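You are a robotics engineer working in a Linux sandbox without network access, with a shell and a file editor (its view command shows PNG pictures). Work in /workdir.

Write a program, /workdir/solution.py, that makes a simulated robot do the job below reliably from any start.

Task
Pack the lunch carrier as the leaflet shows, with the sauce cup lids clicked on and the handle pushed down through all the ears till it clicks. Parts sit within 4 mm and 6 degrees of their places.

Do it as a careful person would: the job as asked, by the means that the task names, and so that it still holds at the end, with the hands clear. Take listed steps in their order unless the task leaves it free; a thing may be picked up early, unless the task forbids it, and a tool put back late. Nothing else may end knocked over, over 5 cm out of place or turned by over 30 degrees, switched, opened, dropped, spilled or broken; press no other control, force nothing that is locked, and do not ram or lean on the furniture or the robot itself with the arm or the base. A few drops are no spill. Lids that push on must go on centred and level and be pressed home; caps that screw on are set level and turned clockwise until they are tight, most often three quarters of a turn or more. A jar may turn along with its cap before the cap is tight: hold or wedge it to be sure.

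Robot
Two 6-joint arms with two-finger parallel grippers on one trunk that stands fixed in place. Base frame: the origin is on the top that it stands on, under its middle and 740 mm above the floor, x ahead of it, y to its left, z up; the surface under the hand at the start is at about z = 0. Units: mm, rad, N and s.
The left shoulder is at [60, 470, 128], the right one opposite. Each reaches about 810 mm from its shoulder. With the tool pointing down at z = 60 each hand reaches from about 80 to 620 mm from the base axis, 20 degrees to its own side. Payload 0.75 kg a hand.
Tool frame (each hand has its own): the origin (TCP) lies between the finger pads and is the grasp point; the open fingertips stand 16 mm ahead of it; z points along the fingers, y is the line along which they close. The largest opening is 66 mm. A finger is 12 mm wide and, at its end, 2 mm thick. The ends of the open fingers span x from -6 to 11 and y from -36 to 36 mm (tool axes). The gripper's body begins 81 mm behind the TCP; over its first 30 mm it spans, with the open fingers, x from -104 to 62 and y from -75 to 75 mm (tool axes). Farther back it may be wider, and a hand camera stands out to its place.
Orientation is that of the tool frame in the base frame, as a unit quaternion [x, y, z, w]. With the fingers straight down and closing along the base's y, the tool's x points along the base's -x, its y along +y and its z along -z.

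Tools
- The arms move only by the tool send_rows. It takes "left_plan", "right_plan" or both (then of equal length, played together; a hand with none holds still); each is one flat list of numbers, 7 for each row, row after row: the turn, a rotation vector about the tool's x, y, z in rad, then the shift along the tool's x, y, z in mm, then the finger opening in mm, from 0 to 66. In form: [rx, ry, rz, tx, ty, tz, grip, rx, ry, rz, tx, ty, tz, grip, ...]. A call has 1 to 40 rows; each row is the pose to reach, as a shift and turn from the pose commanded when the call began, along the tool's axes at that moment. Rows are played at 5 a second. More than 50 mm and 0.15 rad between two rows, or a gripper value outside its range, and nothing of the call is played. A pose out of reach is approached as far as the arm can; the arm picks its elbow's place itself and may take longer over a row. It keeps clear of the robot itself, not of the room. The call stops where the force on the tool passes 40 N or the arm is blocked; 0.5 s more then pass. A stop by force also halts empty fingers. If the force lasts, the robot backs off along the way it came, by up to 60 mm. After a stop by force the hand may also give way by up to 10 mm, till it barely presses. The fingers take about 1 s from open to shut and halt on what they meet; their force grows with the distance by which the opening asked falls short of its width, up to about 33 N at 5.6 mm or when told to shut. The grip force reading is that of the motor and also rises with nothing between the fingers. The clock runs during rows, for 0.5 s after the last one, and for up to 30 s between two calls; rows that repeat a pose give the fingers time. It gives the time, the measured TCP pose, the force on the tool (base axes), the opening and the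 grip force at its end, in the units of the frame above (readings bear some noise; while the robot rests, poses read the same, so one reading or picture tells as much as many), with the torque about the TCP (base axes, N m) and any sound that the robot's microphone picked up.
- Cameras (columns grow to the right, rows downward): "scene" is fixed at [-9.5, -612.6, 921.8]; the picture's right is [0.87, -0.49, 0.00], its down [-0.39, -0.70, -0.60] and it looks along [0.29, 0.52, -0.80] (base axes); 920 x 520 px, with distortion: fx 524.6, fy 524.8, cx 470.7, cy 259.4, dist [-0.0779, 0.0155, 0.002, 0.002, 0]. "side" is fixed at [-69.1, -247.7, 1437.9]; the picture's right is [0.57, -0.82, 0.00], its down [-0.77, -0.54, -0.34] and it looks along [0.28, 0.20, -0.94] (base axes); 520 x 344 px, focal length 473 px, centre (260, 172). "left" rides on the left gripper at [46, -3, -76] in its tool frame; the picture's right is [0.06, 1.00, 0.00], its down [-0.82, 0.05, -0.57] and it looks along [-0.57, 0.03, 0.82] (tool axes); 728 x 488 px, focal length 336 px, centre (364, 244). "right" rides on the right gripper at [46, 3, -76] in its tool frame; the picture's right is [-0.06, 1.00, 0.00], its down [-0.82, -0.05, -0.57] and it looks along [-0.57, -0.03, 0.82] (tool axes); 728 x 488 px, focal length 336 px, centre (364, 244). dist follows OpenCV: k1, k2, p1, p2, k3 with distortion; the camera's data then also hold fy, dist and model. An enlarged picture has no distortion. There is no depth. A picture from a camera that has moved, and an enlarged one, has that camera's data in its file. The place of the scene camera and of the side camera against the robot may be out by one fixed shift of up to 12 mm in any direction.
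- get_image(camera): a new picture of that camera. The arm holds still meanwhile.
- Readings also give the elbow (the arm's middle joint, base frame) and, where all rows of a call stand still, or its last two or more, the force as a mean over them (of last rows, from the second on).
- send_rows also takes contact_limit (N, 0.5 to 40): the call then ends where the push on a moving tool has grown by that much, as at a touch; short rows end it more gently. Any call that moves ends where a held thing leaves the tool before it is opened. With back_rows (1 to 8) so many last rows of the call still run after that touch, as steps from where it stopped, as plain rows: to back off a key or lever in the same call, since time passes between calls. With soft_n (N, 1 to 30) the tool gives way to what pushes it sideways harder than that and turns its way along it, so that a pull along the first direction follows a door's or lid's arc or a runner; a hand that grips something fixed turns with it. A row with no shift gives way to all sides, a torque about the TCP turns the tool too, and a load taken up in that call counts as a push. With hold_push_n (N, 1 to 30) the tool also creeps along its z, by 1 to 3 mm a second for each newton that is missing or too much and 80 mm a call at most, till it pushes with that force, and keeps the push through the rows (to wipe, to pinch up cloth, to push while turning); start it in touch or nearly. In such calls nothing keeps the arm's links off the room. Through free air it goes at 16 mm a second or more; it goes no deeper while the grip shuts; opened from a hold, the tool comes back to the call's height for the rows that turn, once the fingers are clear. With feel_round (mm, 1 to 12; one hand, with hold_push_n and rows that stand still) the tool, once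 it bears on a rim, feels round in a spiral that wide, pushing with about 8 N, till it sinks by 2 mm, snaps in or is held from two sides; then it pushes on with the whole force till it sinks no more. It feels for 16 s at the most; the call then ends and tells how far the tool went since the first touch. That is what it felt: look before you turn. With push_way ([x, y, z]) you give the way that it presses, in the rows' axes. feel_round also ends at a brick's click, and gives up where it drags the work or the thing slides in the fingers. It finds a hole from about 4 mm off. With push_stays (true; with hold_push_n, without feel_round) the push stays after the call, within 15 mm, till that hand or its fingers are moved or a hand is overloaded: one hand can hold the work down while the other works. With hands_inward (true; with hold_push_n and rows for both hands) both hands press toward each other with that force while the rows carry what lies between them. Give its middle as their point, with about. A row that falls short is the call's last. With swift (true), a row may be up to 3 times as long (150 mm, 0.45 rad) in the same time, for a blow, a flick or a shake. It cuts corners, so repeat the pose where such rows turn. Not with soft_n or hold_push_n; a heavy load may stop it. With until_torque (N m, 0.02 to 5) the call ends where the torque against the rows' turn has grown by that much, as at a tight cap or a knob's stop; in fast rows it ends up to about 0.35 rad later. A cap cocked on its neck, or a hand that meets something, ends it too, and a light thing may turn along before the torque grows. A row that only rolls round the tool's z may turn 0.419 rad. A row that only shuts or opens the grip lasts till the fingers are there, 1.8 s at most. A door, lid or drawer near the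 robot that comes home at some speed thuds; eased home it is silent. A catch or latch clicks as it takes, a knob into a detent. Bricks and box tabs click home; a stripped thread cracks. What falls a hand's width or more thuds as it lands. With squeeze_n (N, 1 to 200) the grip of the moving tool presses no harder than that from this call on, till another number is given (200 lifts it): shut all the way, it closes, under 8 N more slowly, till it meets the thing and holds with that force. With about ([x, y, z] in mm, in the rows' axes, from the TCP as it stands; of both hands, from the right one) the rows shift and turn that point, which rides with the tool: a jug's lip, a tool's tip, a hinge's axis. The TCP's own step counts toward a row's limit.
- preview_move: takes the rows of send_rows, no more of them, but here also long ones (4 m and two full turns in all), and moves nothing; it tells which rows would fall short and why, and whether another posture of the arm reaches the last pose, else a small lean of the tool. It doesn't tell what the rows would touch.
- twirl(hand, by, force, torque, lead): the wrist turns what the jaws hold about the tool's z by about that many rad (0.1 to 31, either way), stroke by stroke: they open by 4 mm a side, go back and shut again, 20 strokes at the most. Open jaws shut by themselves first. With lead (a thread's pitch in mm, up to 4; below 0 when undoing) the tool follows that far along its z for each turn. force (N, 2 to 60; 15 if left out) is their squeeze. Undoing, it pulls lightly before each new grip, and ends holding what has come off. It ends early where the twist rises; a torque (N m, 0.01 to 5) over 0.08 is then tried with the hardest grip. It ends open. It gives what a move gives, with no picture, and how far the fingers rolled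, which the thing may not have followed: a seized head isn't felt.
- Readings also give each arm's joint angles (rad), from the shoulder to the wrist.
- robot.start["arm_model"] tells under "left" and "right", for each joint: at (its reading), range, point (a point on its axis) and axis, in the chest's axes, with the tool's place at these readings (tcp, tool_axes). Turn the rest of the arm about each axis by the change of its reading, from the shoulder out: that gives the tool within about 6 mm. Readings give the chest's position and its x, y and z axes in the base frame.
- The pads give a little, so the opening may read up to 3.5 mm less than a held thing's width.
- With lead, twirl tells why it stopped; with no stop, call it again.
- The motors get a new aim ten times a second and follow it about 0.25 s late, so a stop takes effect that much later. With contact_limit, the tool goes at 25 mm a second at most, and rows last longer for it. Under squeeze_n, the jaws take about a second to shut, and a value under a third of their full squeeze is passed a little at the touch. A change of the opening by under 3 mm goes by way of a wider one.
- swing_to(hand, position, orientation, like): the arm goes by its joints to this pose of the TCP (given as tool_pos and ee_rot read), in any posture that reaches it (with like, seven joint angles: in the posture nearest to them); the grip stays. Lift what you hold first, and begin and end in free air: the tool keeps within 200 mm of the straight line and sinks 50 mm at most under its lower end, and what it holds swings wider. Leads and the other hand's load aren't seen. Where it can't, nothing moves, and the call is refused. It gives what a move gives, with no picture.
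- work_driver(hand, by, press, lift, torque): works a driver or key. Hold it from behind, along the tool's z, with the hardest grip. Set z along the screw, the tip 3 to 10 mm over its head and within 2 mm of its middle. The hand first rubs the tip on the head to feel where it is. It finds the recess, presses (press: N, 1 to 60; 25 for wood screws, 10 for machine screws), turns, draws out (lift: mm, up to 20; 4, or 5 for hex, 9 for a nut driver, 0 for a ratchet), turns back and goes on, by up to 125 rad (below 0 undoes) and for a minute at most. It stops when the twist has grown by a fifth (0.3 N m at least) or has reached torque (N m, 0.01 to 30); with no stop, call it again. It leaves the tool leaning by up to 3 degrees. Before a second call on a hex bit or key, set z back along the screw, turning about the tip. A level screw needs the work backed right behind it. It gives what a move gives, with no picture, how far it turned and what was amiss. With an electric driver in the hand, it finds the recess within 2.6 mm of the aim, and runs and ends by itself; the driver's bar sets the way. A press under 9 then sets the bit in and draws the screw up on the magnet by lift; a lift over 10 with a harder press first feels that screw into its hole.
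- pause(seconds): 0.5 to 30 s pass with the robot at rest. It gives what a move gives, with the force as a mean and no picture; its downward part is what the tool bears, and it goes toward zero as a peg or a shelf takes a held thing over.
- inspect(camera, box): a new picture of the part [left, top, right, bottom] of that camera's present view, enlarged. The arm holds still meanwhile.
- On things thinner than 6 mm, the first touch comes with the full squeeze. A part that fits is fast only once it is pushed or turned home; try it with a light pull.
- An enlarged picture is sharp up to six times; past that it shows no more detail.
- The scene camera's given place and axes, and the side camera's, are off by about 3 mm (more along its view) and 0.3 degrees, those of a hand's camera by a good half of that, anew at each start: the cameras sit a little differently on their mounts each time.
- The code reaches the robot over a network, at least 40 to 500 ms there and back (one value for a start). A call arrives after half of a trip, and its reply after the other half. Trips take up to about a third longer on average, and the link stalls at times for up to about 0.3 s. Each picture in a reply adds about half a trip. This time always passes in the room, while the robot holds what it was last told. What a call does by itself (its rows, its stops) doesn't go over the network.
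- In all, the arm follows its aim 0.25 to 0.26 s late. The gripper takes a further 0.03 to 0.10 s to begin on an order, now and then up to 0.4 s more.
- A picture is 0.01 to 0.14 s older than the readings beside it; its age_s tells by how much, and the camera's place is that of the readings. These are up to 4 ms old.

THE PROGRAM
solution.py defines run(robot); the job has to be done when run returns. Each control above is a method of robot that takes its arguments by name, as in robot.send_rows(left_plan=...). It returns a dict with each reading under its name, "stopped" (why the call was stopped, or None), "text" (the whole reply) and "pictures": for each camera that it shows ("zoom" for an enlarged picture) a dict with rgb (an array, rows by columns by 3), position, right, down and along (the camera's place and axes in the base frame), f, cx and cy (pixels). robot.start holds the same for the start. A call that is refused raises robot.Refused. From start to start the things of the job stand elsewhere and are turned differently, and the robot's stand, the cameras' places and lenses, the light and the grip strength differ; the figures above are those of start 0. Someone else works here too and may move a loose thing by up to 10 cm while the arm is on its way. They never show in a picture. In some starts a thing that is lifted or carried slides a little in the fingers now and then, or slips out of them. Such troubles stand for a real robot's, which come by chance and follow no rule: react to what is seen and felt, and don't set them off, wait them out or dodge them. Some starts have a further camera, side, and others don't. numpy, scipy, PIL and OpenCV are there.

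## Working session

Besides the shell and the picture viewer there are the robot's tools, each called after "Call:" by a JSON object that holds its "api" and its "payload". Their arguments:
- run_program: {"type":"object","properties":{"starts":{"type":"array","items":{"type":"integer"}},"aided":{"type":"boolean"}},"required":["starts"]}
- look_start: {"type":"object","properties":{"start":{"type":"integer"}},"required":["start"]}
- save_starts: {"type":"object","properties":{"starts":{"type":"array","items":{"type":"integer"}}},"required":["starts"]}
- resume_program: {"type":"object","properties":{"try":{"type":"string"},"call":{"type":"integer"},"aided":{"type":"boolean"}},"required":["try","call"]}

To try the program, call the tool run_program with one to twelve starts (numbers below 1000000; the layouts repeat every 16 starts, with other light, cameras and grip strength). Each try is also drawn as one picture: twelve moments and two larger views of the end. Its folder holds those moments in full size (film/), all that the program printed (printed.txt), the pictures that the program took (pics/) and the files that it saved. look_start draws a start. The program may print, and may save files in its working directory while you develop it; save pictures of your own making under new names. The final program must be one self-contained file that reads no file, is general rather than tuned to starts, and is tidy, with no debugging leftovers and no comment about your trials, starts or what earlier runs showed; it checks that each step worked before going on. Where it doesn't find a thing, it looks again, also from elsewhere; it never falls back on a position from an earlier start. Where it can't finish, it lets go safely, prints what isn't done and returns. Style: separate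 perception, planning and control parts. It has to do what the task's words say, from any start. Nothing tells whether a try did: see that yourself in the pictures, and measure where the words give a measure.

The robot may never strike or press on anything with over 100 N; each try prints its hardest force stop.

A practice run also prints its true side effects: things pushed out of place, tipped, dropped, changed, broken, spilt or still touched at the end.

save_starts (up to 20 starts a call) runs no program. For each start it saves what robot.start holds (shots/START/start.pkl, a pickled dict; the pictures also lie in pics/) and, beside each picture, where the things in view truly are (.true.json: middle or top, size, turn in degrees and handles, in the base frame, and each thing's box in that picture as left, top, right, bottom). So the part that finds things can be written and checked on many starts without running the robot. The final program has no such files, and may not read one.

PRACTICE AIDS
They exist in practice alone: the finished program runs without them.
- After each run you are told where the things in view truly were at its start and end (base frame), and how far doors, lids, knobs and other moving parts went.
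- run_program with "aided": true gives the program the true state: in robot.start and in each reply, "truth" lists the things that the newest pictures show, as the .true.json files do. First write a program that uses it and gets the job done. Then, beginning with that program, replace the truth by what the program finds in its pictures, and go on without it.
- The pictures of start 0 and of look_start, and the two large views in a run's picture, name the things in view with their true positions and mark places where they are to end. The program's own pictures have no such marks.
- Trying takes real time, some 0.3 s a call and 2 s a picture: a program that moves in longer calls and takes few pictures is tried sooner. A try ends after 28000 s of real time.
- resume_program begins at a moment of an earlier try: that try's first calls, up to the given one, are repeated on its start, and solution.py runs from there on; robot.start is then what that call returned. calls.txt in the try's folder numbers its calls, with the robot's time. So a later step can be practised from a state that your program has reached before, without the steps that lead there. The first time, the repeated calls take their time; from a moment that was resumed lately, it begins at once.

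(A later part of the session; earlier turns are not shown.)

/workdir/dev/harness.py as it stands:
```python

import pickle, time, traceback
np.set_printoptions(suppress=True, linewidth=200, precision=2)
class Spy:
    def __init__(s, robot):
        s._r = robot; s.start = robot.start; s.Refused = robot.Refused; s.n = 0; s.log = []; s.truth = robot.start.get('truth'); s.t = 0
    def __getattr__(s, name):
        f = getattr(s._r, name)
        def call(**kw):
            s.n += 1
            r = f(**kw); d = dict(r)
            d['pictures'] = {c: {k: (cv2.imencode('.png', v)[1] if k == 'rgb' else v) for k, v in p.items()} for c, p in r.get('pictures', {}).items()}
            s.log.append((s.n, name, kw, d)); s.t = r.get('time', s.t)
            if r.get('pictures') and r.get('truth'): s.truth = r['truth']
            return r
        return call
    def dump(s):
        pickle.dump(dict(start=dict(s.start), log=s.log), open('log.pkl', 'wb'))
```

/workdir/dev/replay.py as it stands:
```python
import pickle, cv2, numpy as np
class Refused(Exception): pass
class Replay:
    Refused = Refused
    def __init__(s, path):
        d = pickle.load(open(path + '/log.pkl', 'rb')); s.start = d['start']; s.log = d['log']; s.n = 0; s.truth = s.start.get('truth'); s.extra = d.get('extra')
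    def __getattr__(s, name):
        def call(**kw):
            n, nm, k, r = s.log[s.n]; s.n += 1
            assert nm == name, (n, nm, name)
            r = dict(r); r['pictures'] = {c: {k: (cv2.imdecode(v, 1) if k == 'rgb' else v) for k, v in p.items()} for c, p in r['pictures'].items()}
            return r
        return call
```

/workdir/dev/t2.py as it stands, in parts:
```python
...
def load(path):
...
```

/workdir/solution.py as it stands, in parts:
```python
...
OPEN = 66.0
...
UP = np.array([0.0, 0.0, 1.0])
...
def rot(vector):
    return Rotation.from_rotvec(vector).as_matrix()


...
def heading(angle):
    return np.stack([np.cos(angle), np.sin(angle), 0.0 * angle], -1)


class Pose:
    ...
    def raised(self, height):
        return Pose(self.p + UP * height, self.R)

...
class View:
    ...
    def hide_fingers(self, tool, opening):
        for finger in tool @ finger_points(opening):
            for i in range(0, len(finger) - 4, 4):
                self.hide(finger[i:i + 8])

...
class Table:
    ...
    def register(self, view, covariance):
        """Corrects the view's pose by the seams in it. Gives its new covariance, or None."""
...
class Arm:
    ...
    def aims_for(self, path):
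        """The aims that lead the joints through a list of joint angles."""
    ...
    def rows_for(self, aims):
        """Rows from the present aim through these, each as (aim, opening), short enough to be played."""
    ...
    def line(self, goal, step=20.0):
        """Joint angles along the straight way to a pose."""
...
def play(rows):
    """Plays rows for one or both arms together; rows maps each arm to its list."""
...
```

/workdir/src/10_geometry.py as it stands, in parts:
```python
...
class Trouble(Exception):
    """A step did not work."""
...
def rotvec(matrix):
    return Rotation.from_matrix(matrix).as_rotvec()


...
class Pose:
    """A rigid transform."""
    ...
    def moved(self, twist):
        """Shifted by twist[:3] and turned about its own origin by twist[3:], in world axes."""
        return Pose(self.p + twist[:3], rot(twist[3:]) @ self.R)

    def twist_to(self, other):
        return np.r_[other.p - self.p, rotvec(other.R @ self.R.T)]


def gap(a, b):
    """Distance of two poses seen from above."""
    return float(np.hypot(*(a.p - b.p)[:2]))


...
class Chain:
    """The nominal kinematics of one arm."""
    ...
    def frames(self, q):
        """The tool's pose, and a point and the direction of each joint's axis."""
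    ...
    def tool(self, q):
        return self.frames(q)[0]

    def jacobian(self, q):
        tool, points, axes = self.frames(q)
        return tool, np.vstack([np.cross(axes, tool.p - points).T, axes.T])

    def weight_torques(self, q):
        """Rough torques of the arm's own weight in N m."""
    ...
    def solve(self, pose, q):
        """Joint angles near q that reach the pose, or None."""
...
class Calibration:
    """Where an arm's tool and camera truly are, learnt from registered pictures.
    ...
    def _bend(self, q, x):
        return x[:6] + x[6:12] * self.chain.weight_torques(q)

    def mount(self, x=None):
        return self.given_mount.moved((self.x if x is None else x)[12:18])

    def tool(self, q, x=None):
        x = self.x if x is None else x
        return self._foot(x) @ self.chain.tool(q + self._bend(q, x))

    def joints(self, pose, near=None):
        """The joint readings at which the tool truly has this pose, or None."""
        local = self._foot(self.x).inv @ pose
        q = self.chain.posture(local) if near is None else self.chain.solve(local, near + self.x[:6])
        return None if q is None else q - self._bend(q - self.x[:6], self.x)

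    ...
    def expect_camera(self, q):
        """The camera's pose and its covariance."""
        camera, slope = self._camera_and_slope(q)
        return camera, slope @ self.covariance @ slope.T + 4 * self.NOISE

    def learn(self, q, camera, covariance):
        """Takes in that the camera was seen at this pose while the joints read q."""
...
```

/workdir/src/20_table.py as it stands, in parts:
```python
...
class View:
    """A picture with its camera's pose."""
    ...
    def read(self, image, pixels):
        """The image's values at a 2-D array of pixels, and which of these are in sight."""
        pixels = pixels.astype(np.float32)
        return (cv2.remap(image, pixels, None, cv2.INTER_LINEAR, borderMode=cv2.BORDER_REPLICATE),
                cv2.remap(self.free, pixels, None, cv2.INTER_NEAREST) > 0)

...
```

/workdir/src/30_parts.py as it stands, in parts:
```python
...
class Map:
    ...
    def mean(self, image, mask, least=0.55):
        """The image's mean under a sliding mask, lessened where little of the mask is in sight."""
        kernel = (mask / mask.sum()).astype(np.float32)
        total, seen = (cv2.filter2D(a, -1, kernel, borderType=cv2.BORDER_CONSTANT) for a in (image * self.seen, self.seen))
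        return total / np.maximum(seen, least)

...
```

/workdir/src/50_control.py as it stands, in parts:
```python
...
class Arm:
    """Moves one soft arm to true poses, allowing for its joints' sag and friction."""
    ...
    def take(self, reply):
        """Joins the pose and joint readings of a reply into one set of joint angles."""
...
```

Call:
{"api": "run_program", "payload": {"starts": [2,6], "aided": true}}

```text
start 2: the program ran to its end; ended at 142 s after 83 calls; force stops 0; side effects: none; picture: runs/008_start2/film.png
truly, at the start (base frame, mm): teal tin middle [261.0, -38.0, 26.0], turned -94.0 degrees; cream tin middle [95.0, 154.0, 26.0], turned -96.0 degrees; yellow tin middle [467.0, 74.0, 26.0], turned 178.0 degrees; tin lid middle [297.0, -415.0, 17.0], turned -145.0 degrees; sauce cup middle [326.0, 311.0, 16.0], turned 104.0 degrees; spring roll middle [147.0, -329.0, 13.0], turned 26.0 degrees; sauce cup middle [320.0, 142.0, 16.0], turned -54.0 degrees; spring roll middle [127.0, -151.0, 13.0], turned 17.0 degrees; sauce cup lid middle [438.0, 294.0, 6.0], turned -97.0 degrees; sauce cup lid middle [453.0, 193.0, 6.0], turned 42.0 degrees; carrier handle middle [416.0, -135.0, 107.0], turned -73.0 degrees; handle holder middle [418.0, -134.0, 25.0], turned -73.0 degrees; square dish middle [257.0, -245.0, 4.0], turned -90.0 degrees; leaflet middle [676.0, 137.0, 133.0], turned -91.0 degrees
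truly, at the end (base frame, mm): teal tin middle [261.0, -38.0, 26.0], turned -94.0 degrees; cream tin middle [95.0, 154.0, 26.0], turned -96.0 degrees; yellow tin middle [467.0, 74.0, 26.0], turned 178.0 degrees; tin lid middle [297.0, -415.0, 17.0], turned -145.0 degrees; sauce cup middle [326.0, 311.0, 16.0], turned 104.0 degrees; spring roll middle [147.0, -329.0, 13.0], turned 26.0 degrees; sauce cup middle [320.0, 142.0, 16.0], turned -54.0 degrees; spring roll middle [127.0, -151.0, 13.0], turned 17.0 degrees; sauce cup lid middle [438.0, 294.0, 6.0], turned -97.0 degrees; sauce cup lid middle [453.0, 193.0, 6.0], turned 42.0 degrees; carrier handle middle [416.0, -135.0, 107.0], turned -73.0 degrees; handle holder middle [418.0, -134.0, 25.0], turned -73.0 degrees; square dish middle [257.0, -245.0, 4.0], turned -90.0 degrees
j0+j4 [-20, -20, 0]
  mean [-4.5 20.5 14.5  2.2 -3.6 -0.5] [-3.8 11.7 12.  -6.2 -4.5  1.3]
  std  [1.5 0.3 1.  1.5 1.4 0.2] [2.2 0.8 2.  1.2 3.6 0.6]
j0+j4 [-30, -30, -15, 0]
  mean [-3.4 20.2 14.5  1.5 -5.5  0.6] [-3.6 15.2  8.3 -5.4 -0.5  1.5]
  std  [1.8 0.3 0.7 1.6 2.8 1. ] [1.3 1.3 2.8 1.5 4.4 0.4]
j0+j4 [-30, -30, -22, -15, -10, -5, 0]
  mean [-5.7 19.8 14.3  3.4 -5.9  1.1] [-4.3 16.  11.7 -6.  -3.3  0.7]
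  std  [1.  0.4 1.3 1.6 3.7 0.7] [1.4 0.3 0.3 0.7 3.5 0.3]
j2+j3 [-20, -20, 0]
  mean [-1.3 19.4  6.9 -0.9 -1.9 -0.3] [-0.8 16.   6.4 -9.8 -1.2  0.7]
  std  [0.3 0.5 3.1 2.9 3.  0.2] [0.2 0.4 3.9 1.2 3.6 0.2]
j2+j3 [-30, -30, -15, 0]
  mean [-1.2 18.7 11.8 -0.4 -3.9 -1.3] [ 0.1 16.   2.7 -7.3  0.8  0.4]
  std  [0.3 0.4 3.8 2.  3.3 0.6] [0.2 0.3 3.3 1.9 2.7 0.6]
j2+j3 [-30, -30, -22, -15, -10, -5, 0]
  mean [-0.7 18.7  6.4 -1.5 -2.2 -1. ] [ 0.5 16.2  4.9 -8.  -1.3  0.2]
  std  [0.4 0.3 3.4 1.6 2.9 0.7] [0.2 0.1 2.  1.7 1.9 0.9]
all [-20, -20, 0]
  mean [-4.5 10.1 13.7 -0.8 -7.3 -6.7] [-3.9 12.2  1.4 -7.2 -0.6 -5.6]
  std  [1.2 3.2 3.  2.  2.8 2.5] [2.4 3.4 4.9 2.  2.6 1.9]
all [-30, -30, -15, 0]
  mean [-4.1  8.1 10.  -0.5 -6.7 -5.3] [-4.7  8.1  3.2 -6.9 -2.6 -8.6]
  std  [1.7 2.9 5.8 1.6 4.5 1.8] [1.5 3.1 4.  1.1 3.3 3.1]
all [-30, -30, -22, -15, -10, -5, 0]
  mean [-4.2 10.1  7.2 -1.3 -2.8 -6.8] [-3.9  9.1  3.6 -7.2 -1.7 -6.1]
  std  [1.6 2.  2.6 2.6 2.3 2.3] [1.2 1.9 2.9 2.1 2.8 1.2]

start 6: the program ran to its end; ended at 143 s after 83 calls; force stops 0; side effects: none; picture: runs/008_start6/film.png
truly, at the start (base frame, mm): teal tin middle [260.0, -72.0, 26.0], turned -93.0 degrees; cream tin middle [183.0, 162.0, 26.0], turned 73.0 degrees; yellow tin middle [410.0, 15.0, 26.0], turned -97.0 degrees; tin lid middle [382.0, -470.0, 17.0], turned -42.0 degrees; sauce cup middle [423.0, 294.0, 16.0], turned -150.0 degrees; spring roll middle [144.0, -322.0, 13.0], turned -81.0 degrees; sauce cup middle [317.0, 233.0, 16.0], turned -38.0 degrees; spring roll middle [139.0, -55.0, 13.0], turned 93.0 degrees; sauce cup lid middle [442.0, 145.0, 6.0], turned -61.0 degrees; sauce cup lid middle [173.0, 361.0, 6.0], turned -10.0 degrees; carrier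 handle middle [397.0, -184.0, 107.0], turned -91.0 degrees; handle holder middle [399.0, -184.0, 25.0], turned -91.0 degrees; square dish middle [257.0, -245.0, 4.0], turned -90.0 degrees; leaflet middle [632.0, 276.0, 133.0], turned -97.0 degrees
truly, at the end (base frame, mm): teal tin middle [260.0, -72.0, 26.0], turned -93.0 degrees; cream tin middle [183.0, 162.0, 26.0], turned 73.0 degrees; yellow tin middle [410.0, 15.0, 26.0], turned -97.0 degrees; tin lid middle [382.0, -470.0, 17.0], turned -42.0 degrees; sauce cup middle [423.0, 294.0, 16.0], turned -150.0 degrees; spring roll middle [144.0, -322.0, 13.0], turned -81.0 degrees; sauce cup middle [317.0, 233.0, 16.0], turned -38.0 degrees; spring roll middle [139.0, -55.0, 13.0], turned 93.0 degrees; sauce cup lid middle [442.0, 145.0, 6.0], turned -61.0 degrees; sauce cup lid middle [173.0, 361.0, 6.0], turned -10.0 degrees; carrier handle middle [397.0, -184.0, 107.0], turned -91.0 degrees; handle holder middle [399.0, -184.0, 25.0], turned -91.0 degrees; square dish middle [257.0, -245.0, 4.0], turned -90.0 degrees
j0+j4 [-20, -20, 0]
  mean [-4.9 13.8 16.6  1.5 -4.1 -0.7] [-4.3 11.2 11.9 -7.1 -3.1  1.5]
  std  [1.1 0.3 3.7 1.1 4.5 1.4] [1.6 0.9 1.1 0.8 4.3 1.7]
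j0+j4 [-30, -30, -15, 0]
  mean [-5.  17.9 12.4  1.9 -2.4 -0.9] [-4.9 13.6  9.6 -5.6  1.   0.8]
  std  [1.7 3.  5.2 0.8 4.2 0.5] [1.3 2.3 5.2 0.6 4.2 0.2]
j0+j4 [-30, -30, -22, -15, -10, -5, 0]
  mean [-3.3 19.8 17.3  0.5 -4.5  1.8] [-5.6 17.2  9.9 -4.3  0.1  2.3]
  std  [1.5 0.3 4.1 1.  4.6 1.4] [1.8 0.2 1.9 0.8 4.3 0.7]
j2+j3 [-20, -20, 0]
  mean [ 0.7 18.8  8.9 -0.6 -3.3  1.4] [-0.5 17.3 -0.8 -8.9  3.2  2.4]
  std  [0.4 0.2 3.5 2.1 2.6 0.8] [0.2 0.3 3.2 2.1 3.  0.7]
j2+j3 [-30, -30, -15, 0]
  mean [ 0.6 18.5 10.5 -0.6 -3.1  1.2] [-0.6 17.5 -2.3 -8.   4.1  0.8]
  std  [0.2 0.2 4.5 1.8 2.9 1.4] [0.2 0.2 3.8 1.8 2.2 0.2]
j2+j3 [-30, -30, -22, -15, -10, -5, 0]
  mean [ 0.4 18.6  7.7 -1.8 -1.8 -0.4] [ 0.1 17.   3.3 -8.3  0.6  1.3]
  std  [0.1 0.4 4.5 2.  3.6 0.4] [0.2 0.4 2.  0.9 1.5 0.8]
all [-20, -20, 0]
  mean [-4.3 13.6  7.9 -0.1 -5.4 -6.7] [-6.8  8.9  2.7 -8.5  1.9 -6.7]
  std  [1.8 2.2 4.2 2.  3.3 2.8] [3.  3.4 4.5 1.3 5.7 2.9]
all [-30, -30, -15, 0]
  mean [-3.6  5.2 17.4 -1.3 -7.6 -6.7] [-3.   3.3  6.2 -8.6 -1.1 -5. ]
  std  [2.2 5.8 6.8 0.8 4.8 2.5] [1.7 3.2 5.7 1.6 4.7 2.6]
all [-30, -30, -22, -15, -10, -5, 0]
  mean [-5.6 10.2  8.9 -1.1 -2.5 -7.5] [-5.2  5.6  5.6 -6.6 -1.2 -5.6]
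  std  [0.8 2.9 5.1 1.4 4.1 1.1] [1.8 1.8 3.3 1.1 2.9 3. ]
```

```bash
cd /workdir && cat > dev/t8.py <<'EOF'
exec(open('dev/base.py').read())
from replay import *
for p in sorted(glob.glob('runs/007*'))[1:4]:
    robot = Replay(p); arms = {s: Arm(robot, s) for s in ('left', 'right')}; robot.n = 4
    for i in range(5):
        r = robot.send_rows(); o = []
        for a in arms.values():
            a.take(r); v = View(robot.get_image()['pictures'][a.side]); q = a.chain.solve(v.given @ a.model.given_mount.inv, a.q); o.append((1000 * (q - a.q)).round(1))
        print(p[-3:], *o, (a.q / (2 * np.pi / 4096)) % 1)
EOF
python3 dev/t8.py; grep -n "pause\|grip" runs/005_start0/printed.txt | cut -c1-200; cat runs/008_start6/calls.txt | head -8 | cut -c1-200
```

```text
t13 [ 2.3 -1.   0.9 -0.2 -0.1  1.5] [ 1.6  0.1  1.6  3.1 -3.8  5.1] [0.72 0.78 0.77 0.41 0.86 0.52]
t13 [ 1.3 -1.5  1.3 -0.6 -1.4 -1.6] [ 0.8  0.6 -0.4 -0.6 -0.3  0.6] [0.47 0.88 0.96 0.58 0.18 0.42]
t13 [ 0.7  1.3 -2.1  1.4  1.7  1.2] [ 1.   1.1 -0.5  0.7 -0.1  2.6] [0.03 0.4  0.5  0.69 0.48 0.65]
t13 [-0.1  2.6 -4.  -0.6  1.9 -2.1] [ 0.3  1.9 -1.8 -0.3 -0.6 -2.1] [0.16 0.41 0.87 0.7  0.   0.51]
t13 [ 1.3  0.6 -1.6 -0.9  1.7  1.8] [ 1.8  0.1  1.7 -1.9 -4.9 -2.8] [0.02 0.86 0.81 0.59 0.1  0.58]
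rt2 [-2.3 -4.   3.9  0.4  0.7  0. ] [-0.3 -2.4  4.1 -3.5 -3.2  9.5] [0.63 0.48 0.82 0.51 0.09 0.88]
rt2 [-1.  -1.5  0.7  1.1  0.2 -1.6] [ 1.   0.2  0.   3.8 -1.3 -7.5] [0.05 0.71 0.26 0.24 0.42 0.86]
rt2 [ 1.2  1.3 -2.5  1.3  2.8  2.7] [ 0.2  0.8 -1.9  1.7  1.7  4.3] [0.31 0.9  0.71 0.75 0.43 0.02]
rt2 [ 1.2 -0.5 -1.1  0.8  0.1 -2.2] [-1.3  1.9 -3.   0.7  1.4 -1.9] [0.67 0.73 0.28 0.58 0.73 0.89]
rt2 [ 1.2 -3.7  6.1  0.3 -2.4  0.8] [-1.1  0.5  2.   1.7 -4.6 -1.8] [0.65 0.7  0.26 0.25 0.92 0.11]
rt6 [ 1.8 -0.5  1.4  0.2 -3.9  3.2] [-0.7 -3.3  5.3 -0.9 -5.   0.9] [0.1  0.6  0.73 0.87 0.36 0.59]
rt6 [-0.  -0.5 -2.2  4.7  0.2 -5.5] [ 0.5  1.3 -1.6  0.4 -0.5 -1.1] [0.35 0.49 0.18 0.18 0.64 0.32]
rt6 [-0.3  1.3 -2.6  2.6  1.8  1.3] [ 1.2  2.9 -1.6  0.7 -0.4  3. ] [0.26 0.76 0.8  0.08 0.61 0.49]
rt6 [-1.1  2.1 -2.4 -1.7  0.3 -3. ] [ 2.5  1.5 -1.3 -1.4  0.2 -1.1] [0.4  0.73 0.66 0.57 0.82 0.27]
rt6 [ 1.1  1.2  0.5 -3.7 -4.  -0.2] [ 3.4 -2.8  5.7 -4.5 -4.8  3.2] [0.15 0.67 0.41 0.67 0.83 0.67]
3:pause left t 232.6 cmd [262.1  24.  108. ] dp [-2.2  0.6 -6.9] dR [0.85 0.27 0.04] F [-2.   4.9  0.7] w 66.0 0.1 stop None
4:pause left t 234.4 cmd [262.1  24.  108. ] dp [-2.2  0.6 -7.1] dR [0.85 0.27 0.04] F [-2.1  4.1  0.3] w 66.0 0.1 stop None
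5:grip left t 235.9 cmd [262.1  24.  108. ] dp [-2.8  1.6 -8. ] dR [1.23 0.43 0.04] F [-4.4  8.3  0.4] w 50.0 0.1 stop None
6:grip left t 237.8 cmd [262.1  24.  108. ] dp [-3.4  1.7 -7.8] dR [1.26 0.68 0.04] F [-2.8  5.2 -1.7] w 55.0 0.0 stop None
7:grip left t 239.2 cmd [262.1  24.  108. ] dp [-2.6  0.4 -7.9] dR [0.88 0.52 0.04] F [ 1.8 -5.1  1.2] w 50.0 0.0 stop None
8:grip left t 241.1 cmd [262.1  24.  108. ] dp [-2.9  0.4 -8. ] dR [0.94 0.62 0.04] F [-0.2  0.4 -1.1] w 55.0 0.1 stop None
21:left_grip_force: 0.1
1 4.1 s send_rows
2 5.5 s send_rows
3 6.9 s send_rows
4 8.3 s send_rows
5 9.6 s send_rows
6 11.0 s send_rows
7 12.4 s send_rows
8 13.8 s send_rows
```

```bash
cd /workdir && cat > dev/t8.py <<'EOF'
exec(open('dev/base.py').read())
from replay import *
for p in sorted(glob.glob('runs/007*'))[2:3]:
    robot = Replay(p); arms = {s: Arm(robot, s) for s in ('left', 'right')}; robot.n = 4
    for i in range(5):
        r = robot.send_rows(); o = []
        for a in arms.values():
            a.take(r); pic = robot.get_image()['pictures'][a.side]; v = View(pic)
            read = Pose(r[a.side + "_tool_pos"], Rotation.from_quat(r[a.side + "_ee_rot"]).as_matrix())
            d = read.twist_to(v.given @ a.model.given_mount.inv); e = read.twist_to(a.chain.tool(np.array(r[a.side + '_joint angles'])[Chain.JOINTS]))
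            print(a.side, 'pic-read', d[:3], (1000 * d[3:]).round(1), 'fk-read', e[:3], (1000 * e[3:]).round(1))
print({k: v for k, v in pic.items() if k != 'rgb'}); print({k: v for k, v in r.items() if k not in ('truth', 'text')})
EOF
python3 dev/t8.py
```

```text
left pic-read [-0.89  1.2  -0.12] [0.5 0.3 2.6] fk-read [-0.11  0.16 -0.14] [1.1 0.1 0.7]
right pic-read [ 0.17 -0.85 -0.54] [-1.  -3.8 -9.2] fk-read [0.01 0.04 0.03] [ 0.5 -0.6  1.5]
left pic-read [-0.26  0.33  0.13] [-1.8  0.  -0.5] fk-read [-0.03 -0.07 -0.17] [-1.1  0.1  0.2]
right pic-read [-0.45  1.07 -0.21] [2.  1.  9.7] fk-read [-0.17  0.42 -0.  ] [ 1.2 -0.9  1.8]
left pic-read [-0.47 -0.15  0.4 ] [1.2 1.3 1.3] fk-read [ 0.28 -0.07 -0.05] [-0.1 -0.1  0.4]
right pic-read [-0.45  0.13  0.36] [-1.   1.2 -4.8] fk-read [-0.34 -0.11  0.1 ] [-1.2  0.8 -0.8]
left pic-read [-0.52 -0.39  0.57] [-1.  -0.8 -4.3] fk-read [-0.4  -0.13  0.42] [-0.1 -1.1 -1.9]
right pic-read [0.46 0.22 0.16] [-0.1  1.   0.8] fk-read [-0.45  0.34 -0.14] [-0.2  0.8  1.4]
left pic-read [-1.21  0.33 -0.45] [0.1 1.4 0.8] fk-read [-0.51 -0.   -0.19] [0.9 2.3 1.4]
right pic-read [ 0.48  0.29 -0.65] [ 2.3 -0.2  0.9] fk-read [-0.08 -0.42  0.05] [-0.1  0.6 -0.9]
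{'position': array([ 388.4, -172.5,  366.9]), 'right': array([-0.28, -0.9 , -0.34]), 'down': array([-0.92,  0.16,  0.35]), 'along': array([-0.26,  0.41, -0.87]), 'f': 335.9, 'cx': 364.0, 'cy': 244.0, 'age_s': 0.104}
{'stopped': None, 'time': 23.4, 'left_tool_pos': [368.7, 150.0, 289.6], 'left_ee_rot': [0.971, 0.122, 0.14, 0.148], 'left_wrist_force': [4.2, -6.0, 3.4], 'left_ft_torque': [0.1, 0.03, 0.14], 'left_width': 66.0, 'left_grip_force': 0.1, 'left_joint angles': [0.829, 0.033, 0.0, 1.381, -0.058, 1.323, -2.059], 'left_elbow': [107.0, 418.9, 426.0], 'right_tool_pos': [369.9, -137.8, 288.6], 'right_ee_rot': [0.969, -0.138, 0.143, -0.145], 'right_wrist_force': [4.4, 7.3, 5.0], 'right_ft_torque': [-0.12, 0.06, -0.15], 'right_width': 66.0, 'right_grip_force': 0.1, 'right_joint angles': [0.855, 0.068, 0.0, 1.34, -0.084, 1.332, -2.0], 'right_elbow': [112.1, -410.0, 422.8], "left joints allow a turn about the tool's z of": [0.873, -5.061], "right joints allow a turn about the tool's z of": [5.061, -1.047], 'chest position': [-0.1, 0.1, 128.0], 'chest axes': [[1.0, 0.0, 0.0], [0.0, 1.0, 0.0], [0.0, 0.0, 1.0]], 'pictures': {}}
```

```bash
cd /workdir && cat > dev/t8.py <<'EOF'
exec(open('dev/base.py').read())
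from replay import *
M = {'left': [], 'right': []}
def rd(r, s): return Pose(r[s + "_tool_pos"], Rotation.from_quat(r[s + "_ee_rot"]).as_matrix())
for f in glob.glob('shots/*/start.pkl'):
    st = pickle.load(open(f, 'rb'))
    for s in M: m = rd(st, s).inv @ View(st['pictures'][s]).given; M[s].append(np.r_[m.p, rotvec(m.R)])
for s in M: print(s, np.mean(M[s], 0).round(4).tolist(), np.std(M[s], 0).round(4).tolist())
for p in sorted(glob.glob('runs/007*')):
    robot = Replay(p); robot.n = 4
    for i in range(5):
        r = robot.send_rows(); o = []
        for s in M: o.append(robot.get_image()['pictures'][s]['position'] - rd(r, s) @ np.mean(M[s], 0)[:3])
        print(*o)
EOF
python3 dev/t8.py
```

```text
left [46.4512, -2.833, -75.3842, -0.4898, -0.4614, 1.4593] [0.2275, 0.3274, 0.1882, 0.0014, 0.0011, 0.0012]
right [46.435, 2.7521, -75.3071, -0.4692, -0.4977, 1.5742] [0.2543, 0.2198, 0.1794, 0.0011, 0.0011, 0.0012]
[0.19 0.29 0.03] [ 0.41 -0.01 -0.03]
[0.24 0.23 0.06] [ 0.07  0.02 -0.09]
[-0.19 -0.06  0.28] [-0.15  0.57 -0.27]
[0.56 0.26 0.02] [ 0.18  0.1  -0.12]
[ 0.08  0.36 -0.19] [-0.02 -0.09  0.18]
[-0.32 -0.33 -0.15] [ 0.18  0.94 -0.29]
[-0.3  -0.26 -0.17] [ 0.04  0.47 -0.07]
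[-0.18 -0.69  0.22] [-0.32  0.51 -0.18]
[ 0.04 -0.59  0.15] [ 0.01  0.63 -0.21]
[-0.65 -0.01 -0.08] [ 0.    0.63 -0.33]
[-0.79  0.85 -0.36] [ 0.2  -1.11 -0.73]
[-0.52  0.54 -0.14] [-0.08  0.19 -0.17]
[-0.66 -0.2   0.24] [0.07 0.29 0.31]
[-0.32  0.04  0.32] [0.72 0.55 0.05]
[-0.76  0.33 -0.57] [ 0.25  0.38 -0.89]
[ 0.51 -0.15 -0.13] [-0.33 -0.26 -0.61]
[-0.13 -0.66  0.86] [-0.12  0.55 -0.02]
[ 0.15 -0.72  0.35] [-0.66  1.02 -0.34]
[ 0.6  -0.45 -0.01] [-0.1   0.34 -0.1 ]
[ 0.22 -0.17 -0.51] [-0.88  0.16 -0.22]
```

```bash
cd /workdir && cat > dev/e5.py <<'EOF'
def pointing(p, yaw, lean=0.0, toward=None):
    toward = yaw if toward is None else toward
    return Pose(p, rot(heading(toward - np.pi / 2) * lean) @ rot(UP * yaw) @ np.diag([-1.0, 1.0, -1.0]))
def run(robot):
    arms = [Arm(robot, s) for s in ('left', 'right')]
    P = [pointing((230, 20, 130), -1.2), pointing((520, -560, 120), 0.3)]
    def show(tag): print('%-8s' % tag, *[np.r_[(p.inv @ a.chain.tool(a.q)).p, 1000 * (a.q - a.aim)].round(1) for a, p in zip(arms, P)])
    def pause(n):
        for i in range(n):
            r = robot.pause(seconds=0.5)
            for a in arms: a.take(r)
            show('pause')
    play({a: a.rows_for(a.aims_for(a.line(p.raised(60), 35))) for a, p in zip(arms, P)}); show('fast'); pause(4)
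    play({a: a.rows_for(a.aims_for(a.line(p, 20))) for a, p in zip(arms, P)}); show('down'); pause(4)
    for i in range(6):
        r = robot.send_rows(left_plan=[0, 0, 0, 0, 0, 0, 66] * (1 + 4 * (i > 2)), right_plan=[0, 0, 0, 0, 0, 0, 66] * (1 + 4 * (i > 2)))
        for a in arms: a.take(r)
        show('zero')
    pause(2)
    for i in range(4):
        play({a: [(a.aim + p / 1000, 66) for p in [-20, -20, 0]] for a in arms}); show('step'); pause(2)
    for i in range(8):
        plan = [x for k in (.25, .5, .75, 1) for x in [0, 0, 0, k, k, 0, 66]]
        r = robot.send_rows(left_plan=plan, right_plan=plan)
        for a in arms: a.take(r)
        show('1mm'); pause(1)
EOF
cat src/*.py dev/harness.py dev/e5.py > solution.py
```

```text
(no output)
```

Call:
{"api": "run_program", "payload": {"starts": [6], "aided": true}}

```text
start 6: the program ran to its end; ended at 64 s after 46 calls; force stops 0; side effects: none; picture: runs/009_start6/film.png
truly, at the start (base frame, mm): teal tin middle [260.0, -72.0, 26.0], turned -93.0 degrees; cream tin middle [183.0, 162.0, 26.0], turned 73.0 degrees; yellow tin middle [410.0, 15.0, 26.0], turned -97.0 degrees; tin lid middle [382.0, -470.0, 17.0], turned -42.0 degrees; sauce cup middle [423.0, 294.0, 16.0], turned -150.0 degrees; spring roll middle [144.0, -322.0, 13.0], turned -81.0 degrees; sauce cup middle [317.0, 233.0, 16.0], turned -38.0 degrees; spring roll middle [139.0, -55.0, 13.0], turned 93.0 degrees; sauce cup lid middle [442.0, 145.0, 6.0], turned -61.0 degrees; sauce cup lid middle [173.0, 361.0, 6.0], turned -10.0 degrees; carrier handle middle [397.0, -184.0, 107.0], turned -91.0 degrees; handle holder middle [399.0, -184.0, 25.0], turned -91.0 degrees; square dish middle [257.0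, -245.0, 4.0], turned -90.0 degrees; leaflet middle [632.0, 276.0, 133.0], turned -97.0 degrees
truly, at the end (base frame, mm): teal tin middle [260.0, -72.0, 26.0], turned -93.0 degrees; cream tin middle [183.0, 162.0, 26.0], turned 73.0 degrees; yellow tin middle [410.0, 15.0, 26.0], turned -97.0 degrees; tin lid middle [382.0, -470.0, 17.0], turned -42.0 degrees; sauce cup middle [423.0, 294.0, 16.0], turned -150.0 degrees; spring roll middle [144.0, -322.0, 13.0], turned -81.0 degrees; sauce cup middle [317.0, 233.0, 16.0], turned -38.0 degrees; spring roll middle [139.0, -55.0, 13.0], turned 93.0 degrees; sauce cup lid middle [442.0, 145.0, 6.0], turned -61.0 degrees; sauce cup lid middle [173.0, 361.0, 6.0], turned -10.0 degrees; carrier handle middle [397.0, -184.0, 107.0], turned -91.0 degrees; handle holder middle [399.0, -184.0, 25.0], turned -91.0 degrees; square dish middle [257.0, -245.0, 4.0], turned -90.0 degrees
6 -7.2 -8.5 -4.3]
step     [ 1.2  4.2  4.  -8.2 11.9 17.5 -1.6 -8.6 -8.9] [  1.5  -1.5  -0.3  -2.4   3.9   9.8 -10.6  -2.9  -4.3]
pause    [ 1.6  3.7  4.3 -7.7 11.5 19.1 -0.2 -8.7 -8.8] [ 1.1 -0.3  0.3 -0.8  4.2 11.2 -8.1 -3.6 -2.8]
pause    [ 1.8  3.8  4.5 -7.8 11.7 19.5 -0.3 -8.5 -8.8] [ 1.2 -0.2  0.5 -0.8  4.4 11.5 -7.7 -3.4 -2.8]
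step     [ 3.4  4.   5.2 -8.6  8.7 26.5  0.3 -9.  -9. ] [  3.8  -2.    3.7  -7.4   4.1  23.   -6.4 -11.3 -10.3]
pause    [ 3.7  3.8  5.3 -8.   8.5 27.4 -0.2 -8.6 -8.9] [ 4.6 -1.3  3.8 -7.4  4.1 23.4 -5.3 -6.3 -8.3]
pause    [ 3.8  3.8  5.4 -7.9  8.5 27.6 -0.2 -8.5 -8.8] [ 4.6 -1.1  3.9 -7.1  4.2 23.5 -5.2 -6.3 -8.3]
1mm      [  3.4   3.7   5.5  -7.9   8.7  27.7  -0.  -10.7  -8.8] [ 4.9 -0.4  4.1 -5.9  4.6 23.6 -5.4 -3.2 -6.5]
pause    [  3.4   3.7   5.6  -7.7   8.8  27.8   0.  -10.7  -8.8] [ 4.7 -0.3  4.1 -5.7  5.1 22.6 -5.3 -2.7 -6.4]
1mm      [  3.5   3.6   5.7  -7.5   8.   29.6  -0.1 -12.4  -7.3] [ 4.6 -0.2  4.1 -5.4  5.1 22.6 -5.2 -2.7 -6.3]
pause    [  3.5   3.5   5.8  -7.6   8.1  29.4   0.5 -12.2  -6.6] [ 4.6 -0.   4.1 -4.8  5.2 22.7 -5.5 -2.7 -6.2]
1mm      [  3.1   3.5   5.8  -7.4   8.5  29.2   0.3 -13.6  -6.5] [ 4.9  0.6  4.8 -4.3  4.6 25.9 -4.8 -4.2 -4.1]
pause    [  3.2   3.4   6.   -7.3   8.6  29.5   0.3 -13.6  -6.5] [ 5.   0.7  4.9 -3.9  4.1 27.  -5.4 -4.8 -4.5]
1mm      [  3.5   3.4   6.1  -7.3   8.1  30.8   0.3 -14.   -6.5] [ 4.8  1.5  5.6 -2.4  4.5 29.1 -5.2 -6.4 -2.8]
pause    [  3.5   3.4   6.2  -7.4   8.1  31.    0.3 -13.9  -6.5] [ 5.   1.8  5.8 -1.9  4.1 30.2 -5.5 -6.6 -3.2]
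1mm      [  5.4   3.4   9.3  -7.3   8.3  41.3   0.3 -17.6  -6.5] [ 6.3  2.5  8.  -2.1  4.3 37.3 -4.9 -8.6 -3.3]
pause    [  5.6   3.4   9.4  -7.4   7.4  42.9   0.3 -18.5  -6.5] [ 6.3  2.6  8.  -1.8  4.2 37.6 -5.1 -8.4 -3.2]
1mm      [  6.5   3.6  10.5  -7.6   6.7  47.9   0.1 -20.1  -6.6] [  7.1   3.4   9.3  -1.1   3.4  43.3  -5.2 -11.   -1.5]
pause    [  6.6   3.6  10.5  -7.6   6.6  48.1   0.1 -20.   -6.6] [  7.1   3.5   9.2  -1.    3.1  43.4  -5.2 -10.8  -1.5]
1mm      [  7.8   5.2  11.2 -11.    3.8  55.    0.2 -22.8 -10.4] [  7.6   4.1  10.3  -0.5   1.5  49.7  -4.7 -15.6  -0.9]
pause    [  8.    5.3  11.2 -11.2   3.1  56.1   0.1 -23.1 -10.5] [  7.6   4.2  10.2  -0.4   1.2  49.8  -4.6 -15.4  -0.8]
1mm      [  9.3   6.5  11.6 -13.8  -1.   64.1   0.  -26.4 -11.9] [  9.3   5.9   9.1   1.2  -6.6  58.7  -5.  -15.    1.1]
pause    [  9.5   6.6  11.4 -13.9  -1.9  64.8  -0.  -26.4 -11.9] [  9.4   6.1   9.2   1.5  -7.2  59.7  -4.8 -15.4   1.2]
```

```bash
cd /workdir && head -24 runs/009_start6/printed.txt
```

```text
fast     [ -0.4  -1.8 -56.   -1.3  10.8  21.2   0.3  -0.7   7.9] [  1.5  -3.  -59.5   1.2   9.6  11.8  -8.    7.8   8.2]
pause    [ -0.6  -1.9 -56.2  -1.2  11.4  19.8   0.4  -0.3   7.9] [  0.9  -3.3 -59.7   0.9  11.3   8.6  -6.8   8.1   7.6]
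pause    [ -0.7  -1.9 -56.3  -1.1  11.2  19.6   0.3  -0.8   7.2] [  0.7  -3.4 -59.7   0.8  11.9   7.6  -6.9   8.1   7.6]
pause    [ -0.8  -2.1 -56.4  -0.8  11.2  19.3   0.4  -1.    7.3] [  0.5  -3.5 -59.9   0.7  12.3   6.5  -6.6   8.4   6.1]
pause    [ -1.1  -1.9 -56.5  -1.2  11.6  18.3   0.3  -1.1   7.2] [  0.5  -3.5 -59.9   0.7  12.4   6.4  -6.5   8.2   6.1]
down     [ 1.1 -1.7  2.4  4.  12.1 11.6 -1.4 -2.5  1.3] [ 2.8 -1.4 -1.  -3.9  0.2 13.3 -9.9 -1.2  3.8]
pause    [ 0.9 -1.6  3.1  3.8 12.5 13.4 -1.5 -5.8  1.2] [ 2.7 -1.4 -0.4 -3.7  1.  14.  -9.9 -2.5  3.9]
pause    [ 1.1 -1.4  3.3  3.5 12.1 14.7 -1.6 -6.3  1.2] [ 2.8 -1.2 -0.2 -3.4  0.9 14.8 -9.8 -2.8  4. ]
pause    [ 1.1 -1.4  3.5  3.5 12.3 15.  -1.7 -6.3  1.1] [ 2.8 -1.1  0.1 -3.3  1.4 15.  -9.8 -3.   4. ]
pause    [ 1.4 -1.1  3.7  2.8 12.3 15.7 -1.6 -5.6  1. ] [  2.7  -1.    0.2  -2.9   1.5  15.  -10.2  -3.    4.1]
zero     [ 1.5 -1.   3.9  2.8 12.5 16.  -1.7 -5.6  1. ] [  2.6  -1.    0.4  -2.7   2.3  14.7 -10.1  -2.8   4.2]
zero     [ 1.7 -1.   4.   2.7 12.1 17.1 -1.7 -6.2  0.9] [  2.8  -0.9   0.6  -2.7   2.   15.8 -10.1  -3.5   4.2]
zero     [ 1.7 -0.9  4.2  2.5 12.4 17.1 -1.6 -6.3  1.3] [  2.8  -0.8   0.7  -2.6   2.1  16.1 -10.1  -3.4   4.2]
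zero     [ 1.7 -1.   4.4  2.7 12.7 17.3 -1.9 -6.3  1.4] [ 2.8 -0.5  1.  -2.8  2.4 16.5 -8.5 -3.3  3.5]
zero     [ 1.7 -0.8  4.6  2.2 13.3 17.3 -1.5 -6.6  1.2] [ 2.8 -0.4  1.2 -2.6  2.4 17.1 -8.6 -3.8  5.1]
zero     [ 1.8 -0.7  4.8  2.  13.  18.4 -1.6 -7.2  1.2] [ 2.9 -0.3  1.4 -2.3  2.5 17.8 -8.7 -4.4  5.1]
pause    [ 1.9 -0.6  4.9  1.9 13.1 18.6 -1.6 -7.2  1.2] [ 2.9 -0.3  1.5 -2.3  2.6 17.9 -8.7 -4.5  5.1]
pause    [ 2.  -0.7  5.   1.9 13.2 18.9 -1.4 -6.8  1.2] [ 2.8 -0.2  1.7 -2.2  2.9 18.  -8.6 -4.6  5.2]
step     [  1.1   3.3   5.5  -6.3  13.6  19.8  -1.8 -12.3  -4.7] [  1.7  -1.5   0.9  -2.1   3.4  14.4 -12.   -7.8  -3.4]
pause    [  1.5   2.9   5.9  -5.5  13.1  21.9  -1.8 -13.   -5.2] [  2.   -0.2   1.9  -0.8   3.5  18.  -10.   -8.2  -1.2]
pause    [  1.6   2.9   6.1  -5.4  13.4  22.2  -1.9 -12.5  -5.2] [ 2.  -0.1  2.1 -0.6  3.6 18.3 -9.9 -8.2 -1.1]
step     [  1.6   4.3   6.1  -9.1  13.3  22.3   0.2 -12.9  -9.2] [ 1.9 -1.1  1.4 -3.4  3.8 15.6 -7.5 -7.7 -4.7]
pause    [  2.2   4.1   6.6  -8.7  12.7  24.7   0.3 -13.   -9.1] [ 1.6 -0.4  1.9 -1.9  4.4 16.3 -7.2 -8.5 -4.3]
pause    [  2.4   3.9   6.8  -8.4  12.4  26.    0.4 -13.5  -9. ] [ 1.6 -0.3  2.1 -1.8  4.6 16.6 -7.2 -8.5 -4.3]
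```

```bash
cd /workdir && cat > src/50_control.py <<'EOF'
# ======================================================================================
# Control
# ======================================================================================

class Arm:
    """Moves one soft arm to true poses, allowing for its joints' sag and friction."""

    STIFFNESS = np.array([43.0, 265.0, 227.0, 78.0, 37.0, 10.0])
    FINEST = np.array([0.6, 0.8, 0.8, 1.2, 1.2, 2.5]) / 1000

    def __init__(self, robot, side):
        self.robot, self.side = robot, side
        start = robot.start
        self.chain = Chain(start["arm_model"][side], np.array(start["chest position"]))
        self.outward = np.sign(self.chain.shoulder[1])
        self.opening, self.load, self.heard = OPEN, 0.0, ""
        self.surprise = np.zeros((3, 6))
        self.take(start)
        self.model = Calibration(self.chain, self.chain.tool(self.q).inv @ View(start["pictures"][side]).pose)
        self.aim = self.q - self._lag(self.q, np.zeros(6, int))

    def take(self, reply):
        """Joins the pose and joint readings of a reply into one set of joint angles."""
        q = np.array(reply[self.side + "_joint angles"])[Chain.JOINTS]
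        read = Pose(reply[self.side + "_tool_pos"], Rotation.from_quat(reply[self.side + "_ee_rot"]).as_matrix())
        tool, J = self.chain.jacobian(q)
        gain = J.T / np.r_[[0.1] * 3, [0.001] * 3] ** 2
        self.q = q + np.linalg.solve(gain @ J + np.eye(6) / 0.0006 ** 2, gain @ tool.twist_to(read))
        self.width = reply[self.side + "_width"]

    @property
    def pose(self):
        return self.model.tool(self.q)

    def _give(self, q, newtons, point=(0, 0, 0)):
        """How far the joints give way under a downward force at a point of the tool."""
        tool, points, axes = self.chain.frames(q)
        return newtons * (axes * np.cross(UP, tool @ point - points)).sum(1) / 1000 / self.STIFFNESS

    def _lag(self, q, way):
        """Where the joints come to rest against their aim after moving this way (-1, 0 or 1 each)."""
        friction = np.array([5.0, 4.5 + 1.3 * abs(self.chain.weight_torques(q)[1]), 7.5, 3.0, 4.0, 5.0]) / 1000
        sag = np.array([0, 1, 1, 0, 0, 0]) * (0.004 + friction)
        return sag - way * friction + self._give(q, self.load) + self.surprise[way, np.arange(6)]

    def rows_along(self, path, pace=1.0):
        """Aims that lead the joints smoothly through a list of joint angles, and the way each joint goes last."""
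        path = np.array([self.q, *path])
        tools = [self.chain.tool(q) for q in path]
        twists = [a.twist_to(b) for a, b in zip(tools, tools[1:])]
        run = np.cumsum([0] + [1e-6 + max(np.linalg.norm(t[:3]), 320 * np.linalg.norm(t[3:])) for t in twists])
        count = int(max(4 + np.sqrt(run[-1]) / pace, 2 + run[-1] / 27))
        aims, last, lag, way = [], self.q, self.q - self.aim, np.zeros(6, int)
        moving = np.ptp(path, axis=0) > self.FINEST
        for share in np.sin(np.linspace(0, np.pi / 2, count + 1)[1:]) ** 2:
            q = np.array([np.interp(share * run[-1], run, angles) for angles in path.T])
            way = np.sign(q - last).astype(int) * moving
            lag = lag + 0.5 * moving * (self._lag(q, way) - lag)
            aims.append(np.where(moving, q - lag, self.aim))
            last = q
        return aims, way

    def adapt(self, goal, way, before):
        """Learns from where a free move ended."""
        miss = (self.q - goal) * (way != 0)
        stuck = (way != 0) & ((self.q - before) * way < 0.3 * abs(goal - before))
        miss = np.clip(0.7 * miss - 0.001 * way * stuck, -0.006, 0.006)
        self.surprise += 0.4 * miss
        self.surprise[way, np.arange(6)] += 0.6 * miss
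        self.surprise = np.clip(self.surprise, -0.025, 0.025)

    def plan(self, aims, openings):
        origin = self.chain.tool(self.aim).inv
        steps = [origin @ self.chain.tool(aim) for aim in aims]
        return [float(v) for step, opening in zip(steps, openings) for v in (*rotvec(step.R), *step.p, opening)]

    def line(self, goal, start=None):
        """Joint angles along the straight way to a pose."""
        path = [self.q if start is None else start]
        start = self.model.tool(path[0])
        twist = start.twist_to(goal)
        count = 1 + int(max(np.linalg.norm(twist[:3]) / 15, np.linalg.norm(twist[3:]) / 0.12))
        for i in range(count):
            path.append(self.model.joints(start.moved(twist * (i + 1) / count), path[-1]))
            if path[-1] is None:
                raise Trouble(f"the {self.side} arm does not reach that far")
        return path[1:]

    def go(self, goal, pace=1.0):
        follow({self: self.line(goal)}, pace)

    def miss(self, goal, point=(0, 0, 0)):
        """How far a point of the tool is from where it would be at the goal."""
        return self.pose @ point - goal @ point

    def settle(self, goal, point=(0, 0, 0), within=0.6, turn=0.02, height=1.5, tries=8):
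        """Corrects the pose till a point of the tool is over its place; small errors by the wrist alone."""
        for _ in range(tries):
            miss, twist = self.miss(goal, point), self.pose.twist_to(goal)
            if np.hypot(*miss[:2]) < within and abs(miss[2]) < height and abs(twist[3:]).max() < turn:
                break
            tool, J = self.chain.jacobian(self.q + self.model.x[:6])
            shift = J[:3] + np.cross(J[3:].T, tool.R @ point).T
            wrist = np.r_[0, 0, 0, np.linalg.solve(np.vstack([shift[:2], J[5]])[:, 3:], np.r_[-miss[:2], twist[5]])]
            enough = abs(twist[3:] - J[3:] @ wrist).max() < 0.8 * turn and abs(miss[2] + shift[2] @ wrist) < height
            follow({self: [self.q + wrist] if enough else self.line(goal)})
        return np.hypot(*self.miss(goal, point)[:2])

    def look(self, table, picture=None):
        """A picture of the hand's camera with its true pose, which also refines the calibration."""
        view = View(picture or self.robot.get_image(camera=self.side)["pictures"][self.side])
        view.pose, covariance = self.model.expect_camera(self.q)
        view.hide_fingers(self.pose, self.width)
        covariance = table.register(view, covariance)
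        if covariance is not None:
            self.model.learn(self.q, view.pose, covariance)
        view.tool = view.pose @ self.model.mount().inv
        return view


def play(aims):
    """Plays rows for one or both arms together; aims maps each arm to its list."""
    length = max(len(own) for own in aims.values())
    robot = next(iter(aims)).robot
    for first in range(0, length, 40):
        part = {arm: (own + own[-1:] * (length - len(own)))[first:first + 40] for arm, own in aims.items()}
        reply = robot.send_rows(**{arm.side + "_plan": arm.plan(own, [arm.opening] * 40) for arm, own in part.items()})
        for arm, own in part.items():
            arm.take(reply)
            arm.aim = own[-1]
        if reply["stopped"]:
            raise Trouble(reply["stopped"])


def follow(paths, pace=1.0):
    """Leads one or both arms through free air; paths maps each arm to its list of joint angles."""
    rows = {arm: (arm.q, *arm.rows_along(path, pace)) for arm, path in paths.items()}
    play({arm: aims for arm, (_, aims, _) in rows.items()})
    for arm, (before, _, way) in rows.items():
        arm.adapt(paths[arm][-1], way, before)


EOF
python3 - <<'EOF'
s = open('/workdir/src/10_geometry.py').read()
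s = s.replace('''def gap(a, b):''', '''def pointing(p, yaw, lean=0.0, toward=None):
    """A tool pose with the fingers down and the camera facing yaw; the fingers lean toward a heading."""
    toward = yaw if toward is None else toward
    return Pose(p, rot(heading(toward - np.pi / 2) * lean) @ rot(UP * yaw) @ np.diag([-1.0, 1.0, -1.0]))


def gap(a, b):''')
s = s.replace("return None if q is None else q - self._bend(q - self.x[:6], self.x)", "return None if q is None else q - self._bend(q - self._bend(q - self.x[:6], self.x), self.x)")
open('/workdir/src/10_geometry.py', 'w').write(s)
EOF
cat > dev/e5.py <<'EOF'
def run(robot):
    robot = Spy(robot)
    rng = np.random.default_rng(0)
    for side, p in (('left', pointing((230, 20, 90), -1.2)), ('right', pointing((520, -560, 60), 0.3))):
        a = Arm(robot, side)
        a.go(p.raised(60))
        for trial in range(7):
            g = p.moved(np.r_[rng.normal(0, 10, 2), 0, 0, 0, rng.normal(0, .1)])
            a.go(g.moved(np.r_[rng.normal(0, 2, 2), 40, 0, 0, 0]))
            out = []
            def note(goal): m = a.miss(goal); out.append('%s r%.0f' % ((g.R.T @ m).round(1), 1000 * abs(a.pose.twist_to(goal)[3:]).max()))
            a.go(g.raised(10)); note(g.raised(10))
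            a.go(g); note(g)
            for i in range(6):
                n = robot.n; a.settle(g, within=0.4, turn=0.012, tries=1)
                if robot.n == n: break
                note(g)
            print(*out)
        print(1000 * a.surprise, robot.t)
EOF
cat src/*.py dev/harness.py dev/e5.py > solution.py
```

```text
(no output)
```

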